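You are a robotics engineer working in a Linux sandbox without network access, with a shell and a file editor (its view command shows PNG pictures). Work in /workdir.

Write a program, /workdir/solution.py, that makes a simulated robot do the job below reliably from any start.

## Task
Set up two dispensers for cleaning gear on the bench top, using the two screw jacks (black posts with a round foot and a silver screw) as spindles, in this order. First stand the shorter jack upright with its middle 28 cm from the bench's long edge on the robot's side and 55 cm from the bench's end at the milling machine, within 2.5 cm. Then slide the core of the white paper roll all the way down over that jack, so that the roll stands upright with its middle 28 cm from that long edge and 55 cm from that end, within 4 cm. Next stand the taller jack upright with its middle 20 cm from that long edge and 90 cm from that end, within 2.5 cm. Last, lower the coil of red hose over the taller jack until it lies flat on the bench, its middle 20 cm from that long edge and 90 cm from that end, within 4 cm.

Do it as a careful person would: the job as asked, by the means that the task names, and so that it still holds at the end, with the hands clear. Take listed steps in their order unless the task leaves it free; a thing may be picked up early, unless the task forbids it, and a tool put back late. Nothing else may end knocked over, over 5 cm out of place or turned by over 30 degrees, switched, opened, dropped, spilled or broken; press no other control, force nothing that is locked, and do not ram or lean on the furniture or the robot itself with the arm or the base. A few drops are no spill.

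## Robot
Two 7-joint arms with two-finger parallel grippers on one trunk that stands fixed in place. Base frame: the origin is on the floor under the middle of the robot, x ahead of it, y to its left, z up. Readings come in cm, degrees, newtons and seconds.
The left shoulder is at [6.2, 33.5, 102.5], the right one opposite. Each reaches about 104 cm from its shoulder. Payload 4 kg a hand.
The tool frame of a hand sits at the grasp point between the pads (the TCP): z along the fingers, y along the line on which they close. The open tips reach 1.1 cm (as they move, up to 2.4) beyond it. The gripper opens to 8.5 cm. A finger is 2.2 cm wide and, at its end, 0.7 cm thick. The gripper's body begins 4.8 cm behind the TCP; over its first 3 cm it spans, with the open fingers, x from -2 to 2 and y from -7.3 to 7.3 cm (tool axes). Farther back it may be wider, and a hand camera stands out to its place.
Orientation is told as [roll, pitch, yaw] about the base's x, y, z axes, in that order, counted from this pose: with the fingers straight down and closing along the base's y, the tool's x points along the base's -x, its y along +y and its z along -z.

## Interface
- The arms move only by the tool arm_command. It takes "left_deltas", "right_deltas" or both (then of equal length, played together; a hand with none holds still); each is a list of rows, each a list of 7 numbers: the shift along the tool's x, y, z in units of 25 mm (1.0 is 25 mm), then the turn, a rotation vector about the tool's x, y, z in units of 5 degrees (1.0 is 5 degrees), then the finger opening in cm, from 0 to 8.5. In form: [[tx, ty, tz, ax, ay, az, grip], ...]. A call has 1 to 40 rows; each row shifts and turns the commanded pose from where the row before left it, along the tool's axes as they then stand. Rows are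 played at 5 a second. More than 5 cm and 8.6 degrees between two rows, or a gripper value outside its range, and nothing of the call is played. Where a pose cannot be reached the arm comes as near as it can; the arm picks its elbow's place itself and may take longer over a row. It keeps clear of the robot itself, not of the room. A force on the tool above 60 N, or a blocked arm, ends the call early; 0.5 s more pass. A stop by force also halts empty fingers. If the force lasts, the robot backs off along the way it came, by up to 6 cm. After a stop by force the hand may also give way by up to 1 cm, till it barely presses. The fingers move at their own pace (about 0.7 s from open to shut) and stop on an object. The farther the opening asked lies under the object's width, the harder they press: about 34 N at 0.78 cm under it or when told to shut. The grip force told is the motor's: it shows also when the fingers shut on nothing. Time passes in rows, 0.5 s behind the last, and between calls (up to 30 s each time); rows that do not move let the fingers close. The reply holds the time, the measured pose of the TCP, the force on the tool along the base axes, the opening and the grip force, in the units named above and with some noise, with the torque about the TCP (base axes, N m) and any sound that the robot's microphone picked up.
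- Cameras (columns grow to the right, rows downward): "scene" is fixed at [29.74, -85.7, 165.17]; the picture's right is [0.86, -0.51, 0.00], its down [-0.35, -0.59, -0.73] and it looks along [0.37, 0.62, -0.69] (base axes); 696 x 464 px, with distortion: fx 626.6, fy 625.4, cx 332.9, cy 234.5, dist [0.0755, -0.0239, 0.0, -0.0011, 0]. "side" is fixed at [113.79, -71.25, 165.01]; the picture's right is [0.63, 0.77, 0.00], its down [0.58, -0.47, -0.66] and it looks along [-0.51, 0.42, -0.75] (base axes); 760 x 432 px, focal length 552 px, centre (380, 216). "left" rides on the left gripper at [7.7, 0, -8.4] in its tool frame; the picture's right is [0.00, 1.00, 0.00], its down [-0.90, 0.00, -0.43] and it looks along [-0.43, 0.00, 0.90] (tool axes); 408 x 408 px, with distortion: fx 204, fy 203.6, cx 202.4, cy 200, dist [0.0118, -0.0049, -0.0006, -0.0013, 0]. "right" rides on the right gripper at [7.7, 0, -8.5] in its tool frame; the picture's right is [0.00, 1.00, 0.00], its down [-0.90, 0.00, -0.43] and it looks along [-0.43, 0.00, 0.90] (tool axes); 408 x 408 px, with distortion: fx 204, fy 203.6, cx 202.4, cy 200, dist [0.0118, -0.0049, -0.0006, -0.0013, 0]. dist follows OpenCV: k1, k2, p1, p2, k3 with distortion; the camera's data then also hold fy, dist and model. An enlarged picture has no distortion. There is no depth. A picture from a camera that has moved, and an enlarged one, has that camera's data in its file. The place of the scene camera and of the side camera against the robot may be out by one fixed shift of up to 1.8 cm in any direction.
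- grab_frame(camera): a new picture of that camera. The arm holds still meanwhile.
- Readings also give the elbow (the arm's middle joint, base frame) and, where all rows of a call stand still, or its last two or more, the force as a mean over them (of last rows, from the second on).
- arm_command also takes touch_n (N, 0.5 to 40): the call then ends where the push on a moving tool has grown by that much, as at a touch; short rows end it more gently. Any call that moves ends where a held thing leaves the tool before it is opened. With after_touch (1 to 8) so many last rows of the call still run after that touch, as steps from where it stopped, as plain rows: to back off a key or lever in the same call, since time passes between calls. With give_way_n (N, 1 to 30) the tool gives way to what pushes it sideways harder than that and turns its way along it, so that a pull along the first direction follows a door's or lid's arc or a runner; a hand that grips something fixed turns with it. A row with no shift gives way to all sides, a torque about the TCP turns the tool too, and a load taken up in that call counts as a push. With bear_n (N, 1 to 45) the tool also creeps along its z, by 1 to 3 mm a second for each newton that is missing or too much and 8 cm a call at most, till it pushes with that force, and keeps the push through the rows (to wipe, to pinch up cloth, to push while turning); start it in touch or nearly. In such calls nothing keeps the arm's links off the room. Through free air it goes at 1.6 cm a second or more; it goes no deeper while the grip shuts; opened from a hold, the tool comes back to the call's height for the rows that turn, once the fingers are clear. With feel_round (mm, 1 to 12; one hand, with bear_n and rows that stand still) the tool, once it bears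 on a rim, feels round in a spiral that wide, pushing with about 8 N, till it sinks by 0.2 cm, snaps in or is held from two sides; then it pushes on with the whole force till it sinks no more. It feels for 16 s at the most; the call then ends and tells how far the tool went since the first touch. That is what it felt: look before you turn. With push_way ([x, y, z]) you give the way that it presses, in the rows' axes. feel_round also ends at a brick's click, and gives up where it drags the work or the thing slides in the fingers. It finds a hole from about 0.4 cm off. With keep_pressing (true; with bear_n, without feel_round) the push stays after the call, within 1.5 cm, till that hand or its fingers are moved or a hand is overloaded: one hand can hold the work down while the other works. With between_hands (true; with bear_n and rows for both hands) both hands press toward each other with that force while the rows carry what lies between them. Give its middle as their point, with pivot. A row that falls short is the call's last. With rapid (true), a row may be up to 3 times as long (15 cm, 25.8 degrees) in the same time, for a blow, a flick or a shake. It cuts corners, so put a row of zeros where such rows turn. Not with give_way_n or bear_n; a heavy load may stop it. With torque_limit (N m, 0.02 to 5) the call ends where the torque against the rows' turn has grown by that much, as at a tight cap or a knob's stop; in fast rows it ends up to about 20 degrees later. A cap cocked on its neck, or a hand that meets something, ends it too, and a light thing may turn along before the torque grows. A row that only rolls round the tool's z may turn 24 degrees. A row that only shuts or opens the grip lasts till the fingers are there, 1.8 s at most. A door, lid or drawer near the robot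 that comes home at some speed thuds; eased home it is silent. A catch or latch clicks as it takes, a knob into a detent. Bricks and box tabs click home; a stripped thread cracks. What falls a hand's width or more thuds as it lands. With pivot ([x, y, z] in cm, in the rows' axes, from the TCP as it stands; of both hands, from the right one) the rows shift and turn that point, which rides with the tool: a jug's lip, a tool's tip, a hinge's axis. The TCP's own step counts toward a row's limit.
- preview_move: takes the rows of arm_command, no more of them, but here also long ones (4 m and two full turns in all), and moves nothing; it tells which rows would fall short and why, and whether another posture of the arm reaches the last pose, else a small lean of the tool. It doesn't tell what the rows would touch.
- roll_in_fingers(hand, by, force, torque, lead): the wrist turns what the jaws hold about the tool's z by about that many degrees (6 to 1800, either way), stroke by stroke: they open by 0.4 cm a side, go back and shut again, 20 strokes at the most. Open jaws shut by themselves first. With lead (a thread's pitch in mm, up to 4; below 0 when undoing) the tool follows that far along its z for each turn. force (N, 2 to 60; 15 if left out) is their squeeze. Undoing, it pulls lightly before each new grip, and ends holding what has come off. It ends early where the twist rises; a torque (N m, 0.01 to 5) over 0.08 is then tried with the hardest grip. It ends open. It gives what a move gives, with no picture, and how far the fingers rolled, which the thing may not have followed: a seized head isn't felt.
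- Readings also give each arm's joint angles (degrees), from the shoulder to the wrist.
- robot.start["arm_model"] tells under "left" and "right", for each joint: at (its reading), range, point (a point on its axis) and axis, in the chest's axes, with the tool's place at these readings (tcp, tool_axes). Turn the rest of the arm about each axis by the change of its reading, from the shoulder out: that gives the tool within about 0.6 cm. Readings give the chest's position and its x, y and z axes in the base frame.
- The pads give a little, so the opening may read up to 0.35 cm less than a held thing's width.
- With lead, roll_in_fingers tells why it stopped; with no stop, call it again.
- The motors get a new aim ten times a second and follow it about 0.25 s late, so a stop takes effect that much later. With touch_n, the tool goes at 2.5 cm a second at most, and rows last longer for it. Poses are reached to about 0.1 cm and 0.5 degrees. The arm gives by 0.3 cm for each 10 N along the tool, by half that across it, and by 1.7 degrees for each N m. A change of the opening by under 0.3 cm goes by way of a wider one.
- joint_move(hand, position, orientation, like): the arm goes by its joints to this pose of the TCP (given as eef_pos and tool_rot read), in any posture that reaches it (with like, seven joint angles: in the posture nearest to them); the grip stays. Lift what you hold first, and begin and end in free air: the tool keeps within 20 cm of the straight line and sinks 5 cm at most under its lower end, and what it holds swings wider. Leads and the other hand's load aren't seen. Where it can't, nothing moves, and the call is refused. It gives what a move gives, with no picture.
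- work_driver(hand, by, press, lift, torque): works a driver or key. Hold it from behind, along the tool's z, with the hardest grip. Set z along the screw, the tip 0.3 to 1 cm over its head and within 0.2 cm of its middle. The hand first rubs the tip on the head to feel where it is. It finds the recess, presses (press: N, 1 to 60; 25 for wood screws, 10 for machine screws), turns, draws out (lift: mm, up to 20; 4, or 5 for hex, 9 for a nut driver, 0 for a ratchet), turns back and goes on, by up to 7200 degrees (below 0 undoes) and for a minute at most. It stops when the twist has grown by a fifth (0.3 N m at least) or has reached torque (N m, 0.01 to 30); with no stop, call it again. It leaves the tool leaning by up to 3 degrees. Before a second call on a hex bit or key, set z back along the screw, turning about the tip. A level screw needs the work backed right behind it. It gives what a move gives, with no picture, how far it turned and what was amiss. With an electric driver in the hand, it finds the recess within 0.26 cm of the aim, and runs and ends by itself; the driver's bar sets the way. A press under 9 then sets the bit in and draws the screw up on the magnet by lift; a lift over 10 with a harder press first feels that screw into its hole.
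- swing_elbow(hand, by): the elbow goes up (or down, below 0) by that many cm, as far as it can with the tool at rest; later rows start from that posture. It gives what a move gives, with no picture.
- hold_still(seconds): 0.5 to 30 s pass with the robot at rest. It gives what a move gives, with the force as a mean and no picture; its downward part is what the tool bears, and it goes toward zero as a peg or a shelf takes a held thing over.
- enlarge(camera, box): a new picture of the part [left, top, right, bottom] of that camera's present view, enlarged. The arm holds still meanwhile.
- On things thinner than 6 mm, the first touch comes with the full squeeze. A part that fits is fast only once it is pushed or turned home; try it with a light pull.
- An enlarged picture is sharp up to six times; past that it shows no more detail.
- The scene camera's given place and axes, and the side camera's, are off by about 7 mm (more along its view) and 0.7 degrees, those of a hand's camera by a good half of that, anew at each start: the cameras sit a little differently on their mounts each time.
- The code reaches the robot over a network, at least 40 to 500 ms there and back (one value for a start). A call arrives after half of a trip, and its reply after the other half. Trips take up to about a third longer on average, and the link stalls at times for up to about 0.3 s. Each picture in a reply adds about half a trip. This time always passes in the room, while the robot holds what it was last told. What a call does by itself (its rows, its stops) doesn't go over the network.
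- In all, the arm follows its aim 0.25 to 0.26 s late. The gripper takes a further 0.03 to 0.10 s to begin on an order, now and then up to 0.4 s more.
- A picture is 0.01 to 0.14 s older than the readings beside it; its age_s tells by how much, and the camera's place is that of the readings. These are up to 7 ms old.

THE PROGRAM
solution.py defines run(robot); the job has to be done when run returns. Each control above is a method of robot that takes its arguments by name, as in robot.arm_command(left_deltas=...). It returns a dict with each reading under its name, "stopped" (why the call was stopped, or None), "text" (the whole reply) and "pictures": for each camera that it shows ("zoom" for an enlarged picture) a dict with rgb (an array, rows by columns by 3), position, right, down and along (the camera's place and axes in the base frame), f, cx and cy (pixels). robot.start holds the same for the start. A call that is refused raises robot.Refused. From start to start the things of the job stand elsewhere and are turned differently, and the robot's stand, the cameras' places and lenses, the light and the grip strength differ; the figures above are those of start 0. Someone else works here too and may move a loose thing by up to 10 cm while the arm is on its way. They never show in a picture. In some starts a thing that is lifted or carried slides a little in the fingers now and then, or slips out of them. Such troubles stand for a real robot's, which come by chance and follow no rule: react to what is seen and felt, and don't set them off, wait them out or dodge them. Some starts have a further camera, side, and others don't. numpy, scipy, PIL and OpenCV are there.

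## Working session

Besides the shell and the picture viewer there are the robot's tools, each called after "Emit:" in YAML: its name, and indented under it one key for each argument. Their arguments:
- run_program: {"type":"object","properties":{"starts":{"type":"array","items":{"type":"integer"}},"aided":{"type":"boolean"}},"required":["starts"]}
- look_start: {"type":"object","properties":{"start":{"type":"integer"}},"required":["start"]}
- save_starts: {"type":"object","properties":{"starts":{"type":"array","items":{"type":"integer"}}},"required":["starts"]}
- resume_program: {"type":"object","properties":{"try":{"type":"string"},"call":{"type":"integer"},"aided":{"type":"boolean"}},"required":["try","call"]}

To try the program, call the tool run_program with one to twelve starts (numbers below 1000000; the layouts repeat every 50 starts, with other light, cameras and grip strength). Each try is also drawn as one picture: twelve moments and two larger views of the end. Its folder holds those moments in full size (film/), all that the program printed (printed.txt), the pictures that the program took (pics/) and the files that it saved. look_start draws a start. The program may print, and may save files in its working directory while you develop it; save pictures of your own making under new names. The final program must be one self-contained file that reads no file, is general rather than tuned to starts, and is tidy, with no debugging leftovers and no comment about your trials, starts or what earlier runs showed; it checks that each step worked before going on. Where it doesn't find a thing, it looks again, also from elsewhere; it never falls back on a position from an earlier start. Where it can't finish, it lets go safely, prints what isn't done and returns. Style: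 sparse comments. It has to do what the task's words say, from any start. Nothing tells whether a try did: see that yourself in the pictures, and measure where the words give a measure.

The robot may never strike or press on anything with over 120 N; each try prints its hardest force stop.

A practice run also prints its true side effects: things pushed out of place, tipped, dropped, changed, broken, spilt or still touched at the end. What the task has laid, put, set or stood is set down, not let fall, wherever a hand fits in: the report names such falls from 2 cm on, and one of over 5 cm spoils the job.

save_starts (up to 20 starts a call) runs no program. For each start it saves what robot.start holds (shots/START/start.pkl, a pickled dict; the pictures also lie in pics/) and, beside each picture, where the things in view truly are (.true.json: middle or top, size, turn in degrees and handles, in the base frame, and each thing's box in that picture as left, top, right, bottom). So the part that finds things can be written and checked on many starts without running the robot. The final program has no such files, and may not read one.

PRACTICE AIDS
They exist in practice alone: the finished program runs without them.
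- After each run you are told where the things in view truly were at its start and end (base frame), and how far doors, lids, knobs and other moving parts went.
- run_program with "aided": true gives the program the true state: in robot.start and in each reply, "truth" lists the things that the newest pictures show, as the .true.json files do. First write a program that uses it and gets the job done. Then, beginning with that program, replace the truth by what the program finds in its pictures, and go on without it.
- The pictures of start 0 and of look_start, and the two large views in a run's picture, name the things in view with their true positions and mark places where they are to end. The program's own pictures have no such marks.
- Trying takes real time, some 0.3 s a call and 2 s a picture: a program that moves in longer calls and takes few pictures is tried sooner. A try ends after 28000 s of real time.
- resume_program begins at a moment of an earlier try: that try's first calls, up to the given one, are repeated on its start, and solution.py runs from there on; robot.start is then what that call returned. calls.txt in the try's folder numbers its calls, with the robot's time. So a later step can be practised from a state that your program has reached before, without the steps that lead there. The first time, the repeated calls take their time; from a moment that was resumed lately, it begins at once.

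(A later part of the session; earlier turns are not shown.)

```bash
cd /workdir && sed -n 420,850p solution.py
```

```text
    def profiles(axis):
        """Per view, how well it shows that edge at each offset."""
        for view in views:
            trace = Trace(bench, view, clip=False)
            mine = trace.local[:, axis] == BenchTop.BEVEL
            if mine.any():
                px, seen = view.locate(trace.points[mine] + np.outer(offsets, np.eye(3)[axis])[:, None])
                across = 2.0 * trace.normals[mine]
                inner, outer = view.colours(px - across), view.colours(px + across)
                score = np.tanh(contrast(inner, outer, trace.tints[mine]) / (0.1 * (inner + outer).mean(-1) + 5))
                yield ndimage.gaussian_filter((score * seen).sum(1) / (seen.sum(1) + 10), 2)

    bench.pos[0] += offsets[np.argmax(sum(profiles(0), 0 * offsets))]
    peaks = [offsets[(score == ndimage.maximum_filter(score, 15)) & (score > 0.33)] for score in profiles(1)]
    ends = [found.max() for found in peaks if len(found)]
    if len(ends) < 2 or np.ptp(ends) > 9:
        return None
    bench.pos[1] += np.mean(ends)
    return bench


# ---------------------------------------------------------------- arms

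# A pose is x, y, z, azimuth, tilt, bank: the fingers lean by tilt from straight down toward the
# azimuth, with the camera on top, and bank rolls the hand about that heading.
UPPER_ARM, FOREARM, HAND_LENGTH = 42.1, 31.4, 31.0
CAMERA = np.array([7.7, 0.0, -8.45])
READING_AXES = np.diag([-1.0, 1.0, -1.0])
EASY_POSTURE = [0, 20, 0, 75, 0, 70, 0]
WIDE = 8.5
PAD = 1.2
LIGHT_GRIP = 0.35
MARGIN = 2.5
ROLL_LEAN = 0.5
HAND = Lathe([], [(-35, -8, 0, 5.5), (-18, -8, 0, 9.5), (-8, 2, 0, 5)])


class Setback(Exception):
    """A step went otherwise than planned, so the bench has to be looked at anew."""


class Box:
    def __init__(self, low, high):
        self.centre, self.half = (low + high) / 2, (high - low) / 2

    def gap(self, points):
        beyond = np.abs(points - self.centre) - self.half
        return np.linalg.norm(np.maximum(beyond, 0), axis=-1) + np.minimum(beyond.max(-1), 0)


def axes_of(pose):
    angles = np.asarray(pose, float)[..., [3, 5, 4]] * [1, 1, -1]
    return Rotation.from_euler("ZXY", angles, degrees=True).as_matrix() * [1, -1, -1]


def pose_of(position, axes):
    angles = Rotation.from_matrix(axes * [1, -1, -1]).as_euler("ZXY", degrees=True)
    return np.concatenate([position, angles[..., [0, 2, 1]] * [1, -1, 1]], -1)


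def raised(pose, height):
    return pose + np.r_[height * UP, 0, 0, 0]


def backed(pose, distance):
    fingers = axes_of(pose)[..., 2]
    return pose - distance * np.concatenate([fingers, 0 * fingers], -1)


def lifted(pose, thing, height):
    """The pose after raising the held thing. A roll is leant back as it rises, which brings the wrist nearer."""
    tilted = pose + np.array([0, 0, 0, 0, ROLL_LEAN * height if thing.shape is SHAPES[ROLL] else 0, 0])
    lever = np.einsum("...ij,...kj,...k->...i", axes_of(tilted), axes_of(pose), pose[..., :3] - thing.pos)
    return np.concatenate([thing.pos + lever + height * UP, tilted[..., 3:]], -1)


def sample(path, step):
    """Poses along the path, at most step cm apart, pausing at each corner."""
    poses = [path[0]]
    for a, b in zip(path, path[1:]):
        length = max(np.linalg.norm((b - a)[:3]) / step, np.linalg.norm((b - a)[3:]) / (1.65 * step))
        if length > 0.01:
            poses += [*np.linspace(a, b, int(np.ceil(length)) + 1)[1:], b]
    return np.array(poses + [path[-1]])


def detours(start, goal, count):
    """Paths from start to goal by way of two scattered stops, at various heights."""
    rng = np.random.default_rng(0)
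    stops = start + np.sort(rng.uniform(-0.4, 1.4, (count, 2, 1)).clip(0, 1), axis=1) * (goal - start)
    stops += rng.choice([0, 0.3, 1], (count, 2, 1)) * rng.normal(size=(count, 2, 6)) * [13, 13, 0, 25, 0, 0]
    between = stops[np.arange(count), rng.integers(2, size=count)]
    paths = np.stack(np.broadcast_arrays(start, stops[:, 0], between, stops[:, 1], goal), axis=1)
    cruise = max(start[2], goal[2]) + rng.choice([0, 0, 0, 8, 16, 25], (count, 1))
    low = rng.random((count, 3)) < [0.5, 0, 0.5]
    paths[:, 1:4, 2] = np.where(low, [start[2], 0, goal[2]], cruise)
    return paths


def hand_balls(opening):
    """Centres and radii, in the tool frame, of balls that cover the hand."""
    finger = [(0, opening / 2 + 0.3, 0.7, 1.3), (0, opening / 2 + 1, -2, 1.6), (0, 3 + 0.27 * opening, -5, 2),
              (0, 3 + 0.27 * opening, -7.5, 2), (6, 2.5, -16, 2.8)]
    body = [(0, 0, -z, 4.7) for z in range(10, 35, 4)] + [(8, 0, -10, 2.8), (-4, 0, -12, 2.5)]
    return np.vstack([finger, np.multiply(finger, [1, -1, 1, 1]), body])


class Arm:
    def __init__(self, robot, side):
        self.robot, self.side = robot, side
        self.shoulder = np.array(robot.start["chest position"]) + [6.2, 33.5 if side == "left" else -33.5, 0]
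        self.mount = np.zeros(6)
        self.opening = WIDE
        self.load = None
        self.take_readings(robot.start)

    def take_readings(self, reply):
        angles = reply[self.side + "_tool_rot"]
        axes = Rotation.from_euler("xyz", angles, degrees=True).as_matrix() @ READING_AXES
        self.pose = pose_of(reply[self.side + "_eef_pos"], axes)
        self.width = reply[self.side + "_grip_width"]
        self.angles = np.array(reply[self.side + "_joint angles"], float)
        self.force = np.array(reply.get(self.side + "_mean force", reply[self.side + "_ft_force"]), float)
        self.hand = Thing(HAND, self.pose[:3], axes)
        if self.load:
            self.load.pos = self.pose[:3] + axes @ self.load_pos
            self.load.rot = axes @ self.load_rot
            self.load.pinch = axes[:, 1]

    @property
    def twisted(self):
        return np.abs(self.angles - EASY_POSTURE).max() > 60

    def hold(self, thing):
        """Notes where the thing lies in the hand."""
        self.load = thing
        thing.pinch = self.hand.rot[:, 1]
        self.load_pos = (thing.pos - self.hand.pos) @ self.hand.rot
        self.load_rot = self.hand.rot.T @ thing.rot

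    def pose_for(self, foot, height=0.0, azimuth=None):
        """The pose in which the held thing is lifted by height from standing with its foot there."""
        righting = turn(unit(np.cross(self.load.axis, UP)) * self.load.lean)
        pose = pose_of(foot, righting @ self.hand.rot)
        if azimuth is not None:
            pose[3] = azimuth
        pose[:3] -= axes_of(pose) @ self.load_pos
        return lifted(pose, Thing(self.load.shape, foot), height)

    def look(self):
        picture = self.robot.grab_frame(camera=self.side)["pictures"][self.side]
        return View(picture, self.mount, self.width)

    def command(self, rows, touch=None):
        """Plays the rows; False if a touch ended them."""
        options = {"touch_n": touch} if touch else {}
        reply = self.robot.arm_command(**{self.side + "_deltas": rows}, **options)
        self.take_readings(reply)
        stop = reply["stopped"] or ""
        if self.load and ("left the tool" in stop or self.width < max(1.2, self.opening + 0.07)):
            self.set_grip(WIDE)
            raise Setback("the held thing slipped out")
        if stop and "as was asked" not in stop:
            raise Setback(stop)
        return not stop

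    def set_grip(self, opening):
        if self.load:
            vars(self.load).update(vars(standing(self.load.shape, self.load.pos)))
        self.load, self.opening = None, opening
        self.take_readings(self.robot.arm_command(**{self.side + "_deltas": [[0] * 6 + [opening]] * 3}))

    def rows(self, path, step):
        poses = sample([self.pose, *path], step)
        axes = axes_of(poses)
        shifts = np.einsum("nji,nj->ni", axes[:-1], np.diff(poses[:, :3], axis=0))
        turns = Rotation.from_matrix(axes[:-1].transpose(0, 2, 1) @ axes[1:]).as_rotvec(degrees=True)
        return np.c_[shifts / 2.5, turns / 5, np.full(len(turns), self.opening)].tolist()

    def check_reach(self, *path):
        rows = [row for row in self.rows(path, 9) if np.abs(row[:6]).max() > 1e-6][:40]
        if rows and "every row is in reach" not in self.robot.preview_move(**{self.side + "_deltas": rows})["text"]:
            raise Setback(f"the {self.side} arm can't follow its path")

    def move(self, *path, step=4.5, touch=None):
        """Goes through the poses, step cm a row; False if a touch ended the move."""
        rows = self.rows(path, step)
        return all(self.command(rows[first:first + 40], touch) for first in range(0, len(rows), 40))

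    def swing_to(self, pose):
        """Goes there by the joints, into a posture with the elbow up."""
        angles = Rotation.from_matrix(axes_of(pose) @ READING_AXES).as_euler("xyz", degrees=True)
        self.take_readings(self.robot.joint_move(hand=self.side, position=pose[:3].tolist(),
                                                 orientation=angles.tolist(), like=EASY_POSTURE))
        self.move(pose, step=1)

    def joints(self, poses):
        """The wrist and the elbow, the latter taken to be as high as it goes."""
        wrist = backed(poses, HAND_LENGTH)[:, :3]
        way, far = unit(wrist - self.shoulder), np.linalg.norm(wrist - self.shoulder, axis=1, keepdims=True)
        along = np.minimum((UPPER_ARM ** 2 - FOREARM ** 2 + far ** 2) / (2 * far), UPPER_ARM)
        return wrist, self.shoulder + along * way + np.sqrt(UPPER_ARM ** 2 - along ** 2) * unit(UP - way * way[:, 2:])

    def slack(self, poses, nearest=36):
        """About how far the poses lie within the arm's easy reach."""
        wrist, elbow = self.joints(poses)
        far = np.linalg.norm(wrist - self.shoulder, axis=1)
        bend = np.degrees(np.arccos((unit(wrist - elbow) * unit(poses[:, :3] - wrist)).sum(1).clip(-1, 1)))
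        return np.min([71.8 - far, far - nearest, (105 - bend) / 3], axis=0)

    def clearance(self, poses, obstacles, opening):
        """How far the hand, the forearm and the load stay from the obstacles in each pose."""
        balls = hand_balls(opening)
        if self.load:
            surface = self.load.shape.surface() @ self.load_rot.T + self.load_pos
            balls = np.vstack([balls, np.c_[surface, np.zeros(len(surface))]])
        centres = poses[:, None, :3] + np.einsum("nij,kj->nki", axes_of(poses), balls[:, :3])
        wrist, elbow = self.joints(poses)
        centres = np.concatenate([centres, np.linspace(wrist, elbow, 4, axis=1)], 1)
        radii = np.r_[balls[:, 3], np.full(4, 5.5)]
        return np.min([(obstacle.gap(centres) - radii).min(1) for obstacle in obstacles], axis=0)

    def find_path(self, goal, obstacles):
        """The shortest free path among many detours; a load is kept low where it can be."""
        start = self.pose
        paths = detours(start, goal, 1500)
        lengths = np.linalg.norm(np.diff(paths, axis=1) * [1, 1, 1, 0.2, 0.2, 0.2], axis=2)
        heights = (paths[:, 1:, 2] + paths[:, :-1, 2]) / 2 - min(start[2], goal[2])
        costs = (lengths * (1 + (0.1 if self.load else 0) * heights)).sum(1)

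        def shortfall(poses, measure, wanted):
            """Near its ends a path need not have more room than they have."""
            away = np.linalg.norm(poses[:, None, :3] - [start[:3], goal[:3]], axis=2)
            room = measure(np.vstack([start, goal, poses]))
            return (np.minimum((room[:2] - 0.3 + 0.1 * away).min(1), wanted) - room[2:]).max()

        best, least = None, 1.5
        for path in [np.array([start, goal]), *paths[np.argsort(costs)]]:
            if shortfall(path, self.slack, 0) > 0:
                continue
            for poses in (path, sample(path, 2.0)):
                lack = shortfall(poses, lambda p: self.clearance(p, obstacles, self.width), MARGIN)
                if lack >= least:
                    break
            else:
                if shortfall(poses, self.slack, 0) <= 0:
                    best, least = path, lack
            if least <= 0:
                break
        if best is None:
            raise Setback(f"no free path for the {self.side} hand")
        return best

    def viewpoint(self, point, azimuth, tilt, height, obstacles):
        """A free pose at that height whose camera sees the point, tilted as nearly so as can be."""
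        tilts = np.arange(10, 70, 2.0)
        poses = np.c_[np.tile([*point[:2], height, azimuth], (len(tilts), 1)), tilts, 0 * tilts]
        eyes = axes_of(poses) @ CAMERA
        distances = (height + eyes[:, 2] - point[2]) * np.tan(np.radians(tilts - 17))
        poses[:, :2] -= eyes[:, :2] + np.outer(distances, heading(azimuth)[:2])
        free = (self.slack(poses) > 0.5) & (self.clearance(poses, obstacles, self.width) > MARGIN)
        return poses[free][np.argmin(np.abs(tilts[free] - tilt))] if free.any() else None


# ---------------------------------------------------------------- the bench

# Distances from the bench's long edge and from its end, in the order of the steps.
GOALS = {SHORT: (28, 55), ROLL: (28, 55), TALL: (20, 90), HOSE: (20, 90)}
SPINDLES = {ROLL: SHORT, HOSE: TALL}
# Where hands keep out, from the bench's corner: the mill's panel, the mill, the tools on the bench.
KEEP_OUT = [((-8, -40, 11), (46, 19, 90)), ((-8, -40, -5), (110, 1, 90)),
            ((-2, 133, -5), (75, 180, 26)), ((34, 103, -5), (75, 180, 12))]
# The core comes to rest on the jack's foot, this high over the bench.
SEAT = 2.1
# Shares of an outline that the pictures bear out.
SEEN, CLEAR, SURE, CERTAIN = 0.5, 0.6, 0.75, 0.9


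class Scene:
    """What the pictures have shown of the bench and the things on it."""

    def __init__(self):
        self.bench = None
        self.things = {}

    def on_bench(self, x, y):
        return self.bench.pos + self.bench.rot @ (x, y, 0)

    def others(self, *names):
        return [thing for name, thing in self.things.items() if name not in names]

    def fixtures(self):
        return [Box(self.bench.pos + low, self.bench.pos + high) for low, high in KEEP_OUT]

    def obstacles(self, *without):
        return self.others(*without) + self.fixtures() if self.things else []

    def encircles(self, name, foot=None):
        """Whether the thing is a roll or coil that, with its foot there, is round its jack."""
        if name not in SPINDLES:
            return False
        jack = self.things[SPINDLES[name]]
        foot = self.things[name].pos if foot is None else foot
        return jack.lean < 10 and flat_distance(foot, jack.pos) < SHAPES[name].rings[0, 2]

    def has_room(self, name, spot, room, *without):
        """Whether the thing can stand on the bench there with so much room round it."""
        shape = SHAPES[name]
        axis = spot + np.outer(np.linspace(1, shape.height, 6), UP)
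        return spot[0] > self.bench.pos[0] + 0.75 * shape.radius and all(
            other.gap(axis).min() > shape.radius + room for other in self.obstacles(name, *without))

    def free_spots(self, name, room):
        """Places with so much room for the thing, the nearest first."""
        here = np.r_[self.things[name].pos[:2], BENCH_Z]
        spots = [here] + [self.on_bench(x, y) for x in range(10, 37, 4) for y in range(36, 124, 4)]
        spots.sort(key=lambda spot: flat_distance(spot, here))
        return [spot for spot in spots if self.has_room(name, spot, room)]

    def learn(self, views, mounts):
        """Finds the bench and the things, and measures how the hand cameras sit."""
        for mount in mounts:
            mount[:] = 0
        self.bench = find_bench(views)
        if self.bench is None:
            raise Setback("the bench's corner wasn't found")
        things = {name: self.search([standing(SHAPES[name], UP)], views)[0] for name in (HOSE, ROLL)}
        fit([self.bench, *things.values()], views, reaches=(2, 1.5, 1, 0.6), mounts=mounts)
        jacks = self.search([standing(SHAPES[SHORT], UP)], views)
        for jack in jacks:
            fit([jack], views, things.values())
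        first, *jacks = sorted(jacks, key=lambda jack: -support(jack, views, things.values()))
        second = next((jack for jack in jacks if flat_distance(jack.pos, first.pos) > 4), None)
        if second is None:
            raise Setback("only one jack was found")
        things[SHORT], things[TALL] = sorted((first, second), key=lambda jack: tallness(jack, views, things.values()))
        things[TALL].shape = SHAPES[TALL]
        for mount in mounts:
            mount[:] = 0
        fit([self.bench, *things.values()], views, mounts=mounts)
        for name, thing in {"bench's corner": self.bench, **things}.items():
            if support(thing, views, [other for other in things.values() if other is not thing]) < CLEAR:
                raise Setback(f"the {name} wasn't found")
        self.things = things

    def search(self, models, views):
        found = candidates(models, views, self.on_bench(0, 15), self.on_bench(62, 130), 40)
        return sorted(found, key=lambda thing: any(box.gap(thing.pos) < 0 for box in self.fixtures()))[:8]

    def recognise(self, name, trials, views, enough=SEEN):
        """The trial pose that the pictures bear out best, if any."""
        others = self.others(name)
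        twin = self.things.get({SHORT: TALL, TALL: SHORT}.get(name))
        best = None
        for trial in trials:
            if name in SPINDLES and trial.lean < 45:
                trial.freedom = np.array(PROPPED)
                fit([trial], views, others)
                if trial.pos[2] < BENCH_Z + 1:
                    trial = standing(trial.shape, trial.middle)
            fit([trial], views, others)
            score = support(trial, views, others)
            if score > enough and not (twin and flat_distance(trial.pos, twin.pos) < 4):
                best, enough = trial, score
            if enough > SURE:
                break
        return best

    def find_near(self, name, views):
        """The thing where it was last known to be, or not far from there."""
        known = self.things[name]
        trials = [copy.copy(known)]
        if name == ROLL and flat_distance(known.pos, self.things[SHORT].pos) < 8:
            # It may be down on the jack, or caught on top of the post, upright or leaning.
            foot = self.things[SHORT].pos
            trials += [Thing(known.shape, foot + height * UP) for height in (SEAT, SHORT_POST)]
            trials += [Thing(known.shape, foot + SHORT_POST * UP, turn(14 * heading(a))) for a in range(0, 360, 60)]
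        return self.recognise(name, trials, views) or self.recognise(
            name, candidates([standing(known.shape, UP)], views, known.middle - 14, known.middle + 14, 3), views)

    def find_anywhere(self, name, views):
        """The thing anywhere on the bench, standing or fallen."""
        shape, last = SHAPES[name], self.things[name].middle

        def trials():
            yield from self.search([standing(shape, UP)], views)
            if name != HOSE:
                fallen = [lying(shape, azimuth) for azimuth in range(0, 180 if name == ROLL else 360, 12)]
                yield from candidates(fallen, views, last - 20, last + 20, 6)
                yield from self.search(fallen, views)

        return self.recognise(name, trials(), views, CLEAR)

    def update(self, missing, views, finder):
        """Looks for the missing things and returns those that weren't found."""
        left = []
        for name in missing:
            roll = self.things[ROLL]
            if name == SHORT and ROLL not in left and roll.lean < 20 and roll.pos[2] > BENCH_Z + 1:
                found = self.things[SHORT] if flat_distance(roll.pos, self.things[SHORT].pos) < 0.8 else standing(
                    SHAPES[SHORT], roll.pos)
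            else:
                found = finder(name, views)
            if found:
                self.things[name] = found
            else:
                left.append(name)
        return left

    def confirm(self, name, view, tolerance):
        """If the thing is in view, measures it anew and makes sure that it wasn't moved."""
        known = self.things[name]
        if len(Trace(known, view, self.others(name)).px) < 10:
            return
        found = self.recognise(name, [copy.copy(known)], [view], 0.7 * SEEN)
        if not found or flat_distance(found.middle, known.middle) > tolerance:
            raise Setback(f"the {name} isn't where it was")
        self.things[name] = found

    def confirm_around(self, name, view):
        """Makes sure that no thing near this one shows up in another place than it had."""
        for other, thing in self.things.items():
            hidden = other == SHORT and self.encircles(ROLL)
            if other != name and not hidden and flat_distance(thing.pos, self.things[name].pos) < 35:
                found = self.find_near(other, [view])
                if found and flat_distance(found.middle, thing.middle) > 2.5 and support(
                        found, [view], self.others(other)) > SURE:
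                    raise Setback(f"the {other} isn't where it was")


# ---------------------------------------------------------------- grips
```

```bash
cd /workdir && sed -n 850,1275p solution.py
```

```text
# ---------------------------------------------------------------- grips

# Tilt is counted from the thing's axis; offset leads from its foot to the TCP: ahead, to the left, up.
Grip = namedtuple("Grip", "tilt offset opening run_in handicap pinch", defaults=[0.0, 0.0])
Plan = namedtuple("Plan", "arm grip pick put")
CORE_ROOM = 3.25


def core_grip(tilt, pinch=0.0, deepest=3.9):
    """One finger goes into the roll's core, as deep as its slanting width fits there."""
    sin, cos, tan = (f(np.radians(tilt)) for f in (np.sin, np.cos, np.tan))
    depth = min(max((CORE_ROOM - 2.2 * cos) / tan, CORE_ROOM * sin * cos), deepest)
    span = depth * tan + min(depth / tan, 2.2 * cos)
    ahead = depth * tan - span / 2 + 1.1 * cos - 2.15 * sin
    return Grip(tilt, (ahead, -3.45, 23 - depth + 1.1 * sin + 2.15 * cos), 5.7, 7, 0.08 * tilt, pinch)


def grips(name, threading):
    """Ways to hold an upright thing."""
    if name == HOSE:
        return [Grip(tilt, (0, side * 11.5, 3.7), 7.0, 12, 0.04 * tilt) for tilt in (0, 10, 20) for side in (-1, 1)]
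    if name == ROLL:
        # A firm pinch would flatten the core too much for the jack's post.
        return [core_grip(tilt, 3.15) for tilt in range(10, 23, 2)] if threading else [
            core_grip(tilt) for tilt in range(10, 60, 2)]
    return [Grip(tilt, (0, 0, SHAPES[name].height - 1.4), WIDE, 10, 0.03 * abs(tilt - 25))
            for tilt in range(10, 75, 5)]


def grip_poses(thing, azimuths, grip):
    offsets = turn(np.outer(azimuths, UP)) @ grip.offset
    axes = axes_of(np.c_[offsets, azimuths, np.full(len(azimuths), grip.tilt), 0 * azimuths])
    return pose_of(thing.pos + offsets @ thing.rot.T, thing.rot @ axes)


def fallen_grips(thing):
    """For a thing on its side: poses that hold an end, each with the other end's rim point on the bench."""
    shape = thing.shape
    if shape is SHAPES[ROLL]:
        for foot, axis in ((thing.pos, thing.axis), (thing.top, -thing.axis)):
            for tilt, side in itertools.product((20, 30, 40, 50, 60, 68), (-1, 1)):
                ahead, left, up = core_grip(tilt, deepest=2.0).offset
                wall = foot + side * left * np.cross(UP, axis)
                yield np.r_[wall + up * axis - ahead * UP, azimuth_of(-axis), 90 - tilt, 0], wall - shape.radius * UP
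        return
    for turned, tilt, bank in itertools.product((0, 180), (0, 10, 20, 30, 40), (0, -8, 8)):
        pose = backed(np.r_[thing.top - thing.axis, azimuth_of(thing.axis) + turned, tilt, bank], PAD)
        pose[2] = BENCH_Z + 0.2 + 2.3 * np.cos(np.radians(tilt)) + 1.1 * np.sin(np.radians(tilt)) + 0.04 * abs(bank)
        pose[3] = azimuth_of(heading(pose[3]))
        yield pose, thing.pos - shape.radius * UP


def raising_arc(thing, pick, rim, pull, swing, tilt):
    """Poses that draw the fallen thing nearer by pull and raise its held end about the rim.

    On the way the hand swings about the upright by that angle and comes to that tilt. A jack turns
    between the pads by its own weight; the light roll does so only halfway, then the hand turns it.
    """
    share = np.linspace(0, 1, 13)[1:]
    held = backed(pick, -PAD)[:3] - rim
    rising = turn(np.outer(share * thing.lean, unit(np.cross(held, UP)))) @ held
    points = rim + pull * unit(held * (1, 1, 0)) + np.einsum("nij,nj->ni", turn(np.outer(share * swing, UP)), rising)
    halfway = tilt + 45 if thing.shape is SHAPES[ROLL] else (pick[4] + tilt) / 2
    tilts = np.interp(share, (0, 0.5, 1), (pick[4], halfway, tilt))
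    return backed(np.c_[points, pick[3] + share * swing, tilts, (1 - share) * pick[5]], PAD)


# ---------------------------------------------------------------- the job

HOMES = {"right": (55, -30, 115, 0, 20, 0), "left": (55, 24, 115, 0, 20, 0)}
RESTS = {"right": (44, -40, 115, 0, 15, 0), "left": (44, 40, 115, 0, 15, 0)}
SIDE_VIEWS = [("left", (66, 14, 110, -42, 50, 0)), ("right", (64, -20, 112, 32, 48, 0)),
              ("right", (68, -27, 112, -15, 50, 0)), ("right", (66, -26, 101, -48, 58, 0))]
VIEW_CHANGES = np.array([(0, 0, 0, 0, 0, 0), (5, 6, 1, -10, -5, 0), (-6, -3, 2, 10, 4, 0)])
SAFE_Z = 106.0
CARRY, HOVER = 2.5, 4.0
ROUNDS = 24


class Job:
    def __init__(self, robot):
        self.setbacks = (Setback, robot.Refused)
        self.arms = {side: Arm(robot, side) for side in ("right", "left")}
        self.scene = Scene()
        self.placed = set()
        self.failed_picks = []
        self.failed_surveys = 0

    def other_arm(self, arm):
        return next(other for other in self.arms.values() if other is not arm)

    def obstacles(self, arm):
        return [other for other in self.scene.obstacles() if other is not arm.load] + [self.other_arm(arm).hand]

    def fits(self, arm, pose):
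        return arm.slack(pose[None]) > 0 and arm.clearance(pose[None], self.obstacles(arm), arm.width) > 1

    # ------------------------------------------------------------ moving and looking

    def travel(self, arm, goal):
        """Goes there on a free path; just over the bench a load is carried slowly and stops at a touch."""
        goal = np.array(goal, float)
        if np.abs(goal - arm.pose).max() < 0.7:
            return
        path = arm.find_path(goal, self.obstacles(arm))[1:]
        arm.check_reach(*path)
        if not arm.load:
            arm.move(*path)
            return
        for pose in path:
            if arm.load.pos[2] + min(pose[2] - arm.pose[2], 0) > BENCH_Z + 2 * CARRY:
                arm.move(pose, step=2.5)
            elif not arm.move(pose, step=1, touch=4):
                raise Setback("the load touched something")

    def retire(self, arm, pose):
        """Takes the empty hand up to that pose, and the arm into its easy posture."""
        pose = np.array(pose, float)
        if abs(arm.pose[3]) < 170 or self.scene.things:
            try:
                self.travel(arm, pose)
            except Setback as setback:
                print("Going round:", setback)
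        if np.abs(pose - arm.pose).max() > 2:
            arm.move(raised(arm.pose, 112 - arm.pose[2]))
            if arm.pose[1] < -45:
                arm.move(np.r_[36, -42, 114, arm.pose[3:]])
        if np.abs(pose - arm.pose).max() > 2 or arm.twisted:
            arm.swing_to(pose)

    def survey(self):
        """Brings the places of all things up to date, with more views while one is missing."""
        scene = self.scene
        views = [arm.look() for arm in self.arms.values()]
        missing = [HOSE, ROLL, TALL, SHORT]
        self.failed_surveys += 1
        for side, pose in [*SIDE_VIEWS, (None, None)]:
            if scene.things:
                missing = scene.update(missing, views, scene.find_near)
            if not missing or not side:
                break
            arm, pose = self.arms[side], pose + VIEW_CHANGES[(self.failed_surveys - 1) % len(VIEW_CHANGES)]
            self.retire(self.other_arm(arm), RESTS[self.other_arm(arm).side])
            if self.fits(arm, pose):
                self.travel(arm, pose)
                views.append(arm.look())
        if not scene.things:
            scene.learn(views, [arm.mount for arm in self.arms.values()])
        elif missing := scene.update(missing, views, scene.find_anywhere):
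            raise Setback(f"the {missing[0]} wasn't found")
        self.failed_surveys = 0

    # ------------------------------------------------------------ planning

    def doubt(self, picks):
        """How many picks like each of these have gone wrong."""
        return sum(np.all(np.abs(picks - failed) < (3, 3, 3, 15, 6, 6), axis=-1) for failed in self.failed_picks)

    def lifts(self, name, goal):
        """How high the thing has to be raised where it is, and over the goal."""
        things = self.scene.things
        return [things[SPINDLES[name]].top[2] + HOVER - foot[2] if self.scene.encircles(name, foot) else CARRY
                for foot in (things[name].pos, goal)]

    def plan(self, name, goal, *without):
        """The roomiest way to take the upright thing to the goal."""
        thing, there = self.scene.things[name], Thing(SHAPES[name], goal)
        ignored = (name, *without, SPINDLES.get(name) if self.scene.encircles(name, goal) else None)
        if any(other.gap(thing.shape.surface() + goal).min() < 1 for other in self.scene.others(*ignored)):
            return None
        swings = np.arange(-130, 131, 10.0) if name == HOSE else np.arange(-80, 81, 10.0)
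        obstacles, lifts = self.scene.obstacles(name, *without), self.lifts(name, goal)
        best, top = None, -np.inf
        for arm, grip in itertools.product(self.arms.values(), grips(name, lifts[1] > CARRY)):
            ends = []
            for end, lift in zip((thing, there), lifts):
                poses = grip_poses(end, azimuth_of(end.pos - arm.shoulder) + swings, grip)
                route = np.vstack([poses, backed(poses, grip.run_in / 2), backed(poses, grip.run_in),
                                   lifted(poses, end, lift)])
                room = arm.clearance(route, obstacles, grip.opening).reshape(4, -1).min(0)
                slack = arm.slack(route).reshape(4, -1).min(0)
                merit = room.clip(None, 4) + 0.3 * slack.clip(None, 3) - 0.03 * abs(end.pos[1] - arm.shoulder[1])
                merit -= (0.003 if name == HOSE else 0.02) * np.abs(swings) + self.doubt(poses)
                ends.append((poses, np.where((room > 1) & (slack > 0), merit, -np.inf)))
            (picks, pick_merit), (puts, put_merit) = ends
            merits = pick_merit[:, None] + put_merit - 0.01 * np.abs(picks[:, 3:4] - puts[:, 3]) - grip.handicap
            i, j = np.unravel_index(np.argmax(merits), merits.shape)
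            if merits[i, j] > top:
                best, top = Plan(arm, grip, picks[i], puts[j]), merits[i, j]
        return best

    def plan_raising(self, name, *without):
        """The easiest way to raise the fallen thing by one end."""
        thing, obstacles = self.scene.things[name], self.scene.obstacles(name, *without)
        grip = Grip(0, None, 5.7, 7, pinch=3.35 if name == ROLL else 0.0)

        def free(arm, poses):
            return arm.slack(poses, 30).min() > 0 and arm.clearance(poses, obstacles, grip.opening).min() > 0.7

        options = []
        for arm, (pick, rim) in itertools.product(self.arms.values(), fallen_grips(thing)):
            if free(arm, np.array([pick, backed(pick, grip.run_in)])):
                for pull, swing, tilt in itertools.product((0, 8, 16, 24), range(-120, 121, 30), range(0, 41, 10)):
                    slip = abs(tilt - 20) - pick[4] if name == ROLL else abs(tilt - pick[4])
                    cost = 0.1 * pull + 0.02 * abs(swing) + 0.05 * slip + 0.3 * abs(pick[5]) + self.doubt(pick)
                    options.append((cost + 0.01 * flat_distance(arm.shoulder, rim), arm, pick, rim, pull, swing, tilt))
        for _, arm, pick, rim, *shape in sorted(options, key=lambda option: option[0]):
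            arc = raising_arc(thing, pick, rim, *shape)
            route = np.vstack([arc, backed(arc[-1], grip.run_in)])
            spot = np.r_[backed(arc[-1], -PAD)[:2], BENCH_Z]
            if free(arm, route) and self.scene.has_room(name, spot, 3, *without):
                return Plan(arm, grip, pick, arc)
        return None

    # ------------------------------------------------------------ handling

    def take(self, name, plan, onward):
        """Closes the fingers on the thing, if the arm can go on from there; returns how far it was off."""
        arm, grip, scene = plan.arm, plan.grip, self.scene
        planned = scene.things[name]
        self.failed_picks.append(plan.pick)
        self.retire(self.other_arm(arm), RESTS[self.other_arm(arm).side])
        above = arm.viewpoint(planned.middle, plan.pick[3], max(grip.tilt, 34), SAFE_Z, self.obstacles(arm))
        if above is not None:
            self.travel(arm, above)
            view = arm.look()
            scene.confirm(name, view, 1.5)
            scene.confirm_around(name, view)
        if arm.opening != grip.opening:
            arm.set_grip(grip.opening)
        self.travel(arm, backed(plan.pick, grip.run_in))
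        scene.confirm(name, arm.look(), 1.5)
        held = (plan.pick[:3] - planned.pos) @ planned.rot
        pick = np.r_[scene.things[name].pos + scene.things[name].rot @ held, plan.pick[3:]]
        ready = backed(pick, grip.run_in)
        arm.check_reach(ready, pick, *onward)
        arm.move(ready, step=1)
        try:
            if not arm.move(pick, step=0.5, touch=2.5) and np.linalg.norm((arm.pose - pick)[:3]) > 0.5:
                raise Setback(f"the hand met something on its way to the {name}")
            scene.confirm(name, arm.look(), 1.5 if name == HOSE else 0.8)
            self.placed.discard(name)
            arm.set_grip(grip.pinch)
            if not max(1.6, grip.pinch + 0.07) < arm.width < 4.4:
                arm.set_grip(grip.opening)
                raise Setback(f"the grip on the {name} failed")
        except Setback:
            arm.move(ready, step=1)
            raise
        self.failed_picks.pop()
        return pick - plan.pick

    def lower(self, arm, foot):
        """Lowers the load until it rests on something; returns how far above that foot it did."""
        touch = {SHAPES[HOSE]: 10, SHAPES[ROLL]: 3}.get(arm.load.shape, 5)
        pose = arm.pose_for(foot)
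        if arm.pose[2] < pose[2] + 4 or arm.move(raised(pose, 3), step=0.5, touch=touch):
            arm.move(raised(pose, -1.5), step=0.15, touch=touch)
        return arm.pose[2] - pose[2]

    def release(self, arm, grip):
        arm.set_grip(grip.opening)
        arm.move(backed(arm.pose, grip.run_in), step=1)

    def measure_over_jack(self, arm, azimuths):
        """Measures the held roll against its jack, the other hand looking on from these directions."""
        things, helper = self.scene.things, self.other_arm(arm)
        views = []
        for azimuth in azimuths:
            pose = helper.viewpoint(things[SHORT].top + 3 * UP, azimuth, 64, 99, self.obstacles(helper))
            if pose is not None:
                self.travel(helper, pose)
                views.append(helper.look())
        own_view, others = arm.look(), self.scene.others(ROLL, SHORT)
        best, enough = None, SEEN
        # The roll may have turned between the pads.
        for angle in (0, 8, -8, 16, -16):
            roll, jack = copy.copy(arm.load), copy.copy(things[SHORT])
            swing = turn(angle * roll.pinch)
            roll.pos, roll.rot = arm.hand.pos + swing @ (roll.pos - arm.hand.pos), swing @ roll.rot
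            fit([roll, jack], [*views, own_view], others, reaches=(2.5, 2, 1.5, 1, 0.6, 0.35, 0.25))
            score = support(roll, views, [jack, *others])
            if score > enough and support(jack, views, [roll, *others]) > SEEN:
                best, enough = (roll, jack), score
            if enough > CERTAIN:
                break
        if best is None:
            raise Setback("the roll and its jack can't be made out")
        things[ROLL], things[SHORT] = best
        arm.hold(things[ROLL])

    def thread_roll(self, arm):
        """Brings the core down over the jack's head and post."""
        azimuths = [-30, -80]
        for shift in (0, 0, -0.3, 0.3, -0.6, 0.6):
            self.measure_over_jack(arm, azimuths)
            azimuths.reverse()
            seat = self.scene.things[SHORT].pos + SEAT * UP + shift * arm.hand.rot[:, 1] * (1, 1, 0)
            start, end = arm.pose_for(seat, arm.load.pos[2] - seat[2]), arm.pose_for(seat, CARRY)
            arm.check_reach(start, end)
            arm.move(start, step=0.4)
            if arm.move(end, step=0.12, touch=2.5) or arm.load.pos[2] < seat[2] + CARRY + 0.5:
                return
            arm.move(lifted(arm.pose, arm.load, 1.2), step=0.4)
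        raise Setback("the core doesn't go over the jack")

    def transfer(self, name, goal, plan):
        arm, things = plan.arm, self.scene.things
        lift, drop = self.lifts(name, goal)
        self.take(name, plan, [lifted(plan.pick, things[name], lift),
                               lifted(plan.put, Thing(SHAPES[name], goal), drop), plan.put])
        if name == ROLL:
            things[name].squash, things[name].freedom = 0.12, np.array(PINCHED)
        arm.hold(things[name])
        arm.move(lifted(arm.pose, arm.load, lift), step=0.8)
        self.travel(arm, arm.pose_for(goal, drop, plan.put[3]))
        if name == ROLL and drop > CARRY:
            self.thread_roll(arm)
            goal = np.r_[arm.load.pos[:2], goal[2]]
        elif not arm.move(arm.pose_for(goal, drop), step=0.5, touch=4):
            raise Setback("the load touched something")
        if self.lower(arm, goal) > 4:
            raise Setback("the load met something on its way down")
        self.release(arm, plan.grip)
        things[name].pos[2] = goal[2]

    def raise_fallen(self, name, plan):
        arm, thing = plan.arm, self.scene.things[name]
        arc = plan.put + self.take(name, plan, plan.put[2::3])
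        self.failed_picks.append(plan.pick)
        if not plan.grip.pinch:
            arm.set_grip(arm.width - LIGHT_GRIP)
        for pose in arc:
            arm.move(pose, step=0.8)
        self.release(arm, plan.grip)
        self.scene.things[name] = standing(thing.shape, backed(arc[-1], -PAD))

    def make_room(self, name, planner, goal):
        """Puts aside what is in the way or, with nothing in the way, brings the thing itself nearer."""
        things = self.scene.things
        loose = [other for other in things if other != name and other not in self.placed and things[other].lean < 45]
        culprit = next((other for other in loose if planner(other)), name)
        thing = things[culprit]
        for room in (8, 4) if thing.lean < 45 else ():
            for spot in self.scene.free_spots(culprit, room):
                apart = flat_distance(spot, goal) - SHAPES[name].radius - thing.shape.radius
                plan = apart > room and flat_distance(spot, thing.pos) > 5 and self.plan(culprit, spot)
                things[culprit] = standing(thing.shape, spot)
                helps = plan and planner()
                things[culprit] = thing
                if helps:
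                    return self.transfer(culprit, spot, plan)
        raise Setback(f"no room to handle the {name}")

    def do_step(self, name):
        for fallen, thing in self.scene.things.items():
            if thing.lean > 45:
                if plan := self.plan_raising(fallen):
                    return self.raise_fallen(fallen, plan)
                return self.make_room(fallen, lambda *without: self.plan_raising(fallen, *without), thing.middle)
        goal = self.scene.things[SHORT].pos + SEAT * UP if name == ROLL else self.scene.on_bench(*GOALS[name])
        if plan := self.plan(name, goal):
            self.transfer(name, goal, plan)
            self.placed.add(name)
        else:
            self.make_room(name, lambda *without: self.plan(name, goal, *without), goal)

    def put_aside(self, arm):
        """Sets down what the hand still holds, on the nearest free spot."""
        name = next(name for name, thing in self.scene.things.items() if thing is arm.load)
        if self.scene.encircles(name):
            jack = self.scene.things[SPINDLES[name]]
            arm.move(lifted(arm.pose, arm.load, max(jack.top[2] + HOVER - arm.load.pos[2], 0)), step=0.8)
        for spot in self.scene.free_spots(name, 1.5):
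            pose = arm.pose_for(spot, CARRY)
            if self.fits(arm, pose):
                if flat_distance(spot, arm.load.pos) > 0.1:
                    self.travel(arm, pose)
                break
        self.lower(arm, np.r_[arm.load.pos[:2], BENCH_Z])
        self.release(arm, grips(name, False)[0])

    def clear_hands(self):
        for arm in self.arms.values():
            if arm.load:
                self.put_aside(arm)
            elif self.scene.things and arm.pose[2] < SAFE_Z - 8:
                if arm.opening < 5:
                    arm.set_grip(5.7)
                arm.move(backed(arm.pose, 6), step=1)
        for arm in self.arms.values():
            self.retire(arm, HOMES[arm.side])

    def undone(self):
        for name in [name for name in GOALS if name in self.placed]:
            thing = self.scene.things[name]
            off = flat_distance(thing.middle, self.scene.on_bench(*GOALS[name]))
            if name in SPINDLES:
                good = (off < 3.4 and SPINDLES[name] in self.placed and self.scene.encircles(name)
                        and thing.pos[2] < BENCH_Z + (SEAT if name == ROLL else 0) + 1.5)
            else:
                good = off < 2.0
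            if not good or thing.lean > 8:
                self.placed.discard(name)
        return [name for name in GOALS if name not in self.placed]

    def work(self):
        for rounds_left in range(ROUNDS, -1, -1):
            try:
                self.clear_hands()
                if self.failed_surveys > len(VIEW_CHANGES):
                    return
                self.survey()
                if not self.undone():
                    return
                if rounds_left:
                    self.do_step(self.undone()[0])
            except self.setbacks as setback:
                print("Trying again:", setback)


def run(robot):
    job = Job(robot)
    job.work()
    for name in job.undone():
        print(f"Not done: the {name} isn't in its place.")
```

```bash
cd /workdir && ls runs | tail -8; ls runs/028*11* 2>/dev/null | head -30
```

```text
027_start145
027_start146
027_start147
027_start148
027_start149
028_start11
028_start13
028_start6
calls.txt
film
film.png
log.txt
pics
printed.txt
solution.py
```

View /workdir/runs/028_start11/film.png

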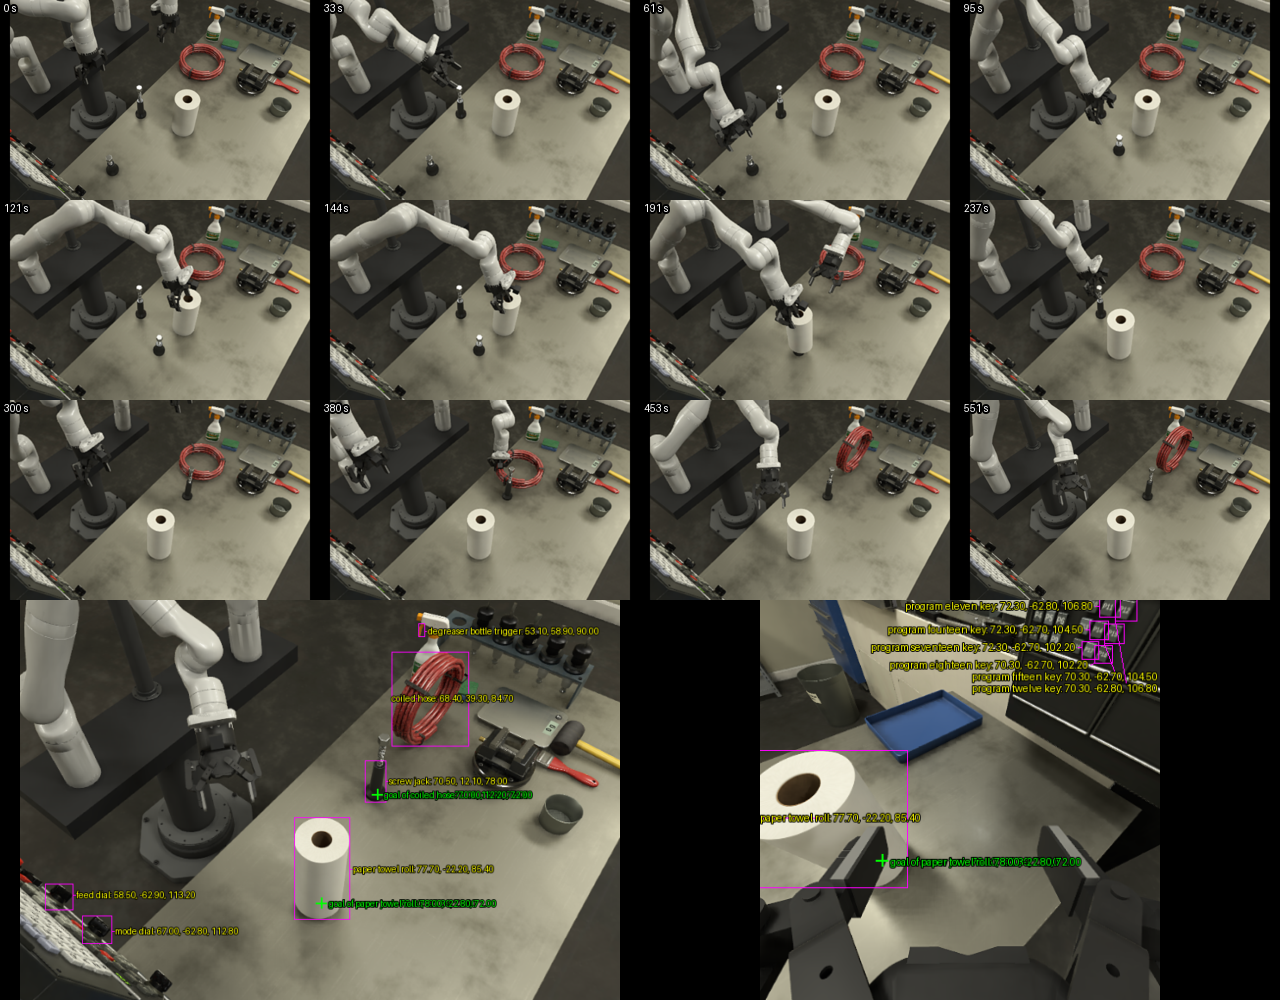

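```bash
cd /workdir && cat runs/028_start11/printed.txt | tail -30; cat dev/ev.py; cat dev/hooks.py
```

```text
Not done: the hose coil isn't in its place.
# ev.py RUNPREFIX : events per start
import sys,glob,re
for d in sorted(glob.glob(f'/workdir/runs/{sys.argv[1]}*')):
    out=[]; step=''; last=''; grip_t=0; t=0; snags=0; inthread=False
    for l in open(d+'/log.txt'):
        m=re.match(r'\s+#(\d+) t(\d+) (\w+) (\w)(\d*) \[([^\]]*)\] w([\d.]+)',l)
        if m: last=f"#{m[1]}{m[4]}{m[5]} z{float(m[6].split()[2]):.0f}"; t=int(m[2])
        r=re.search(r'in row (\d+)',l)
        if m and r: last+=f" row{r[1]}"
        if l.startswith('> do_step'): step=l.split()[2]
        if l.startswith('> '): inthread=l.startswith('> thread')
        if inthread and 'touch2.5' in l and 'stopped' in l: out.append(f'snag({last})')
        if m and 'thud' in l: out.append('thud')
        if m and 'left the tool' in l or m and 'held thing' in l: out.append('LEFT')
        if l.startswith('!!'): out.append(f"[{step} {last}: {l[3:].replace('Trying again: ','').strip()[:46]}]")
        if 'PANEL' in l and float(l.split()[1])<3: out.append('PANEL'+l.split()[1])
        if l.startswith('< find_anywhere'): out.append('ANYWHERE')
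        if l.startswith('> raise'): out.append('RAISE')
        if 'Traceback' in l: out.append('CRASH')
    print(d.split('start')[1],t,' '.join(out))


# ================= dev hooks
import time, traceback, builtins
np.set_printoptions(precision=2, suppress=True, linewidth=220)
_log = open('log.txt', 'w')
def L(*a): _log.write(' '.join(map(str, a)) + '\n'); _log.flush()
def print(*a):
    L('!!', *a)
    if 'Not done' in a[0]: builtins.print(*a)
_NAME = {id(v): k for k, v in SHAPES.items()}
def _nm(t): return _NAME.get(id(t.shape), '?').split()[0] if t.shape is not BenchTop else 'bench'
_TR = {}; _JOB = []
class _Proxy:
    def __init__(s, r): s._r = r; s.start = r.start; s.Refused = r.Refused; s.n = 0; s.cmd = {}
    def __getattr__(s, k):
        f = getattr(s._r, k)
        def g(**kw):
            s.n += 1
            r = f(**kw)
            if k in ('grab_frame', 'enlarge'):
                L(f'  #{s.n} pic', kw['camera'])
                tr = r.get('truth')
                if tr:
                    if isinstance(tr, dict): tr = tr.get('things', tr)
                    for t in tr:
                        n = t['name']
                        if n == 'screw jack': n = 'tall' if max(t['size']) > 10 else 'short'
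                        n = {'paper towel roll': 'paper', 'coiled hose': 'hose'}.get(n, n)
                        if n in ('tall', 'short', 'paper', 'hose'):
                            v = (tuple(t['centre']), tuple(t['size']))
                            if n not in _TR or np.abs(np.subtract(_TR[n], v)).max() > 0.12: L('     TRUE', n, v[0], v[1])
                            _TR[n] = v
            elif k == 'preview_move':
                if 'every row' not in r['text']: L(f'  #{s.n} preview', r['text'][:400])
            else:
                h = kw.get('hand') or ('left' if 'left_deltas' in kw else 'right')
                p = pose_of(r[h + '_eef_pos'], Rotation.from_euler('xyz', r[h + '_tool_rot'], degrees=True).as_matrix() @ READING_AXES)
                if k == 'joint_move': s.cmd[h] = [np.array(kw['position']), Rotation.from_euler('xyz', kw['orientation'], degrees=True).as_matrix() @ READING_AXES]
                elif k == 'arm_command' and h in s.cmd:
                    c = s.cmd[h]
                    for row in kw[h + '_deltas']: c[0] = c[0] + c[1] @ row[:3] * 2.5; c[1] = c[1] @ turn(np.array(row[3:6]) * 5)
                    if r['stopped']: s.cmd[h] = [p[:3].copy(), axes_of(p)]
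                d = (p - pose_of(*s.cmd[h])) if h in s.cmd else np.zeros(6)
                pc = 99
                if _JOB and _JOB[0].scene.bench:
                    j = _JOB[0].scene; e = np.array(r[h + '_elbow'], float); w = backed(p, HAND_LENGTH)[:3]
                    pc = (Box(j.bench.pos + (-7, -40, 11), j.bench.pos + (46, 17, 90)).gap(np.linspace(e, w, 8)) - 5).min()
                if pc < 6: L(f'     PANEL {pc:.1f}', r[h + '_elbow'])
                L(f"  #{s.n} t{r['t']:.0f} {k[:3]} {h[0]}{len(kw.get(h + '_deltas', []))} {p.round(1)} w{r[h + '_grip_width']} F{np.round(r.get(h + '_mean force', r[h + '_ft_force']), 1)} q{np.round(r[h + '_joint angles']).astype(int)} d{d}",
                  ('touch%s' % kw['touch_n']) if 'touch_n' in kw else '', (r['stopped'] or '')[:60], r.get('heard') or '')
            return r
        return g
def _desc(t):
    if t is None: return 'None'
    n = _nm(t); e = ''
    if n in _TR: e = f" err{t.middle[:2] - _TR[n][0][:2]}"
    return f"{n} {t.pos}" + (f" ax{t.axis[:2]} sq{t.squash:.2f}" if t.lean > 0.01 else '') + e
_support = support
def support(thing, views, others=()):
    v = _support(thing, views, others)
    if thing.shape is not UPPER_POST: L(f'     sup {v:.2f} v{len(views)}', _desc(thing))
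    return v
def _wrap(cls, name, show):
    f = getattr(cls, name)
    def g(self, *a, **k):
        L('>', name, *[x for x in a if isinstance(x, str)]) if show is None else None
        t0 = time.process_time(); r = f(self, *a, **k)
        if show: L('<', name, f'{time.process_time() - t0:.1f}s', show(self, a, r))
        return r
    setattr(cls, name, g)
for _n in ('survey', 'do_step', 'make_room', 'take', 'lower', 'thread_roll', 'raise_fallen', 'put_aside'): _wrap(Job, _n, None)
_wrap(Scene, 'learn', lambda s, a, r: f"bench {s.bench.pos} {azimuth_of(s.bench.rot[:, 0]):.2f} mounts {a[1][0]} {a[1][1]}")
_wrap(Scene, 'find_anywhere', lambda s, a, r: _desc(r))
_wrap(Job, 'plan', lambda s, a, r: f"{a[0]} {a[1]} " + (f"{r.arm.side} tilt {r.grip.tilt} pick {r.pick} end {r.put[3]:.0f}" if r else 'None'))
_wrap(Job, 'plan_raising', lambda s, a, r: f"{a[0]} " + (f"{r.arm.side} pick {r.pick} end {r.put[-1]}" if r else 'None'))
_fp = Arm.find_path
def _find_path(s, g, o):
    r = _fp(s, g, o)
    if len(r) > 2: L('< path', ' '.join(str(p[:5].round().astype(int)) for p in r[1:-1]))
    return r
Arm.find_path = _find_path
_init = Job.__init__
def _i(self, r): _JOB[:] = [self]; _init(self, r)
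Job.__init__ = _i
_run = run
def run(robot):
    try: _run(_Proxy(robot))
    except Exception: L(traceback.format_exc()); raise
```

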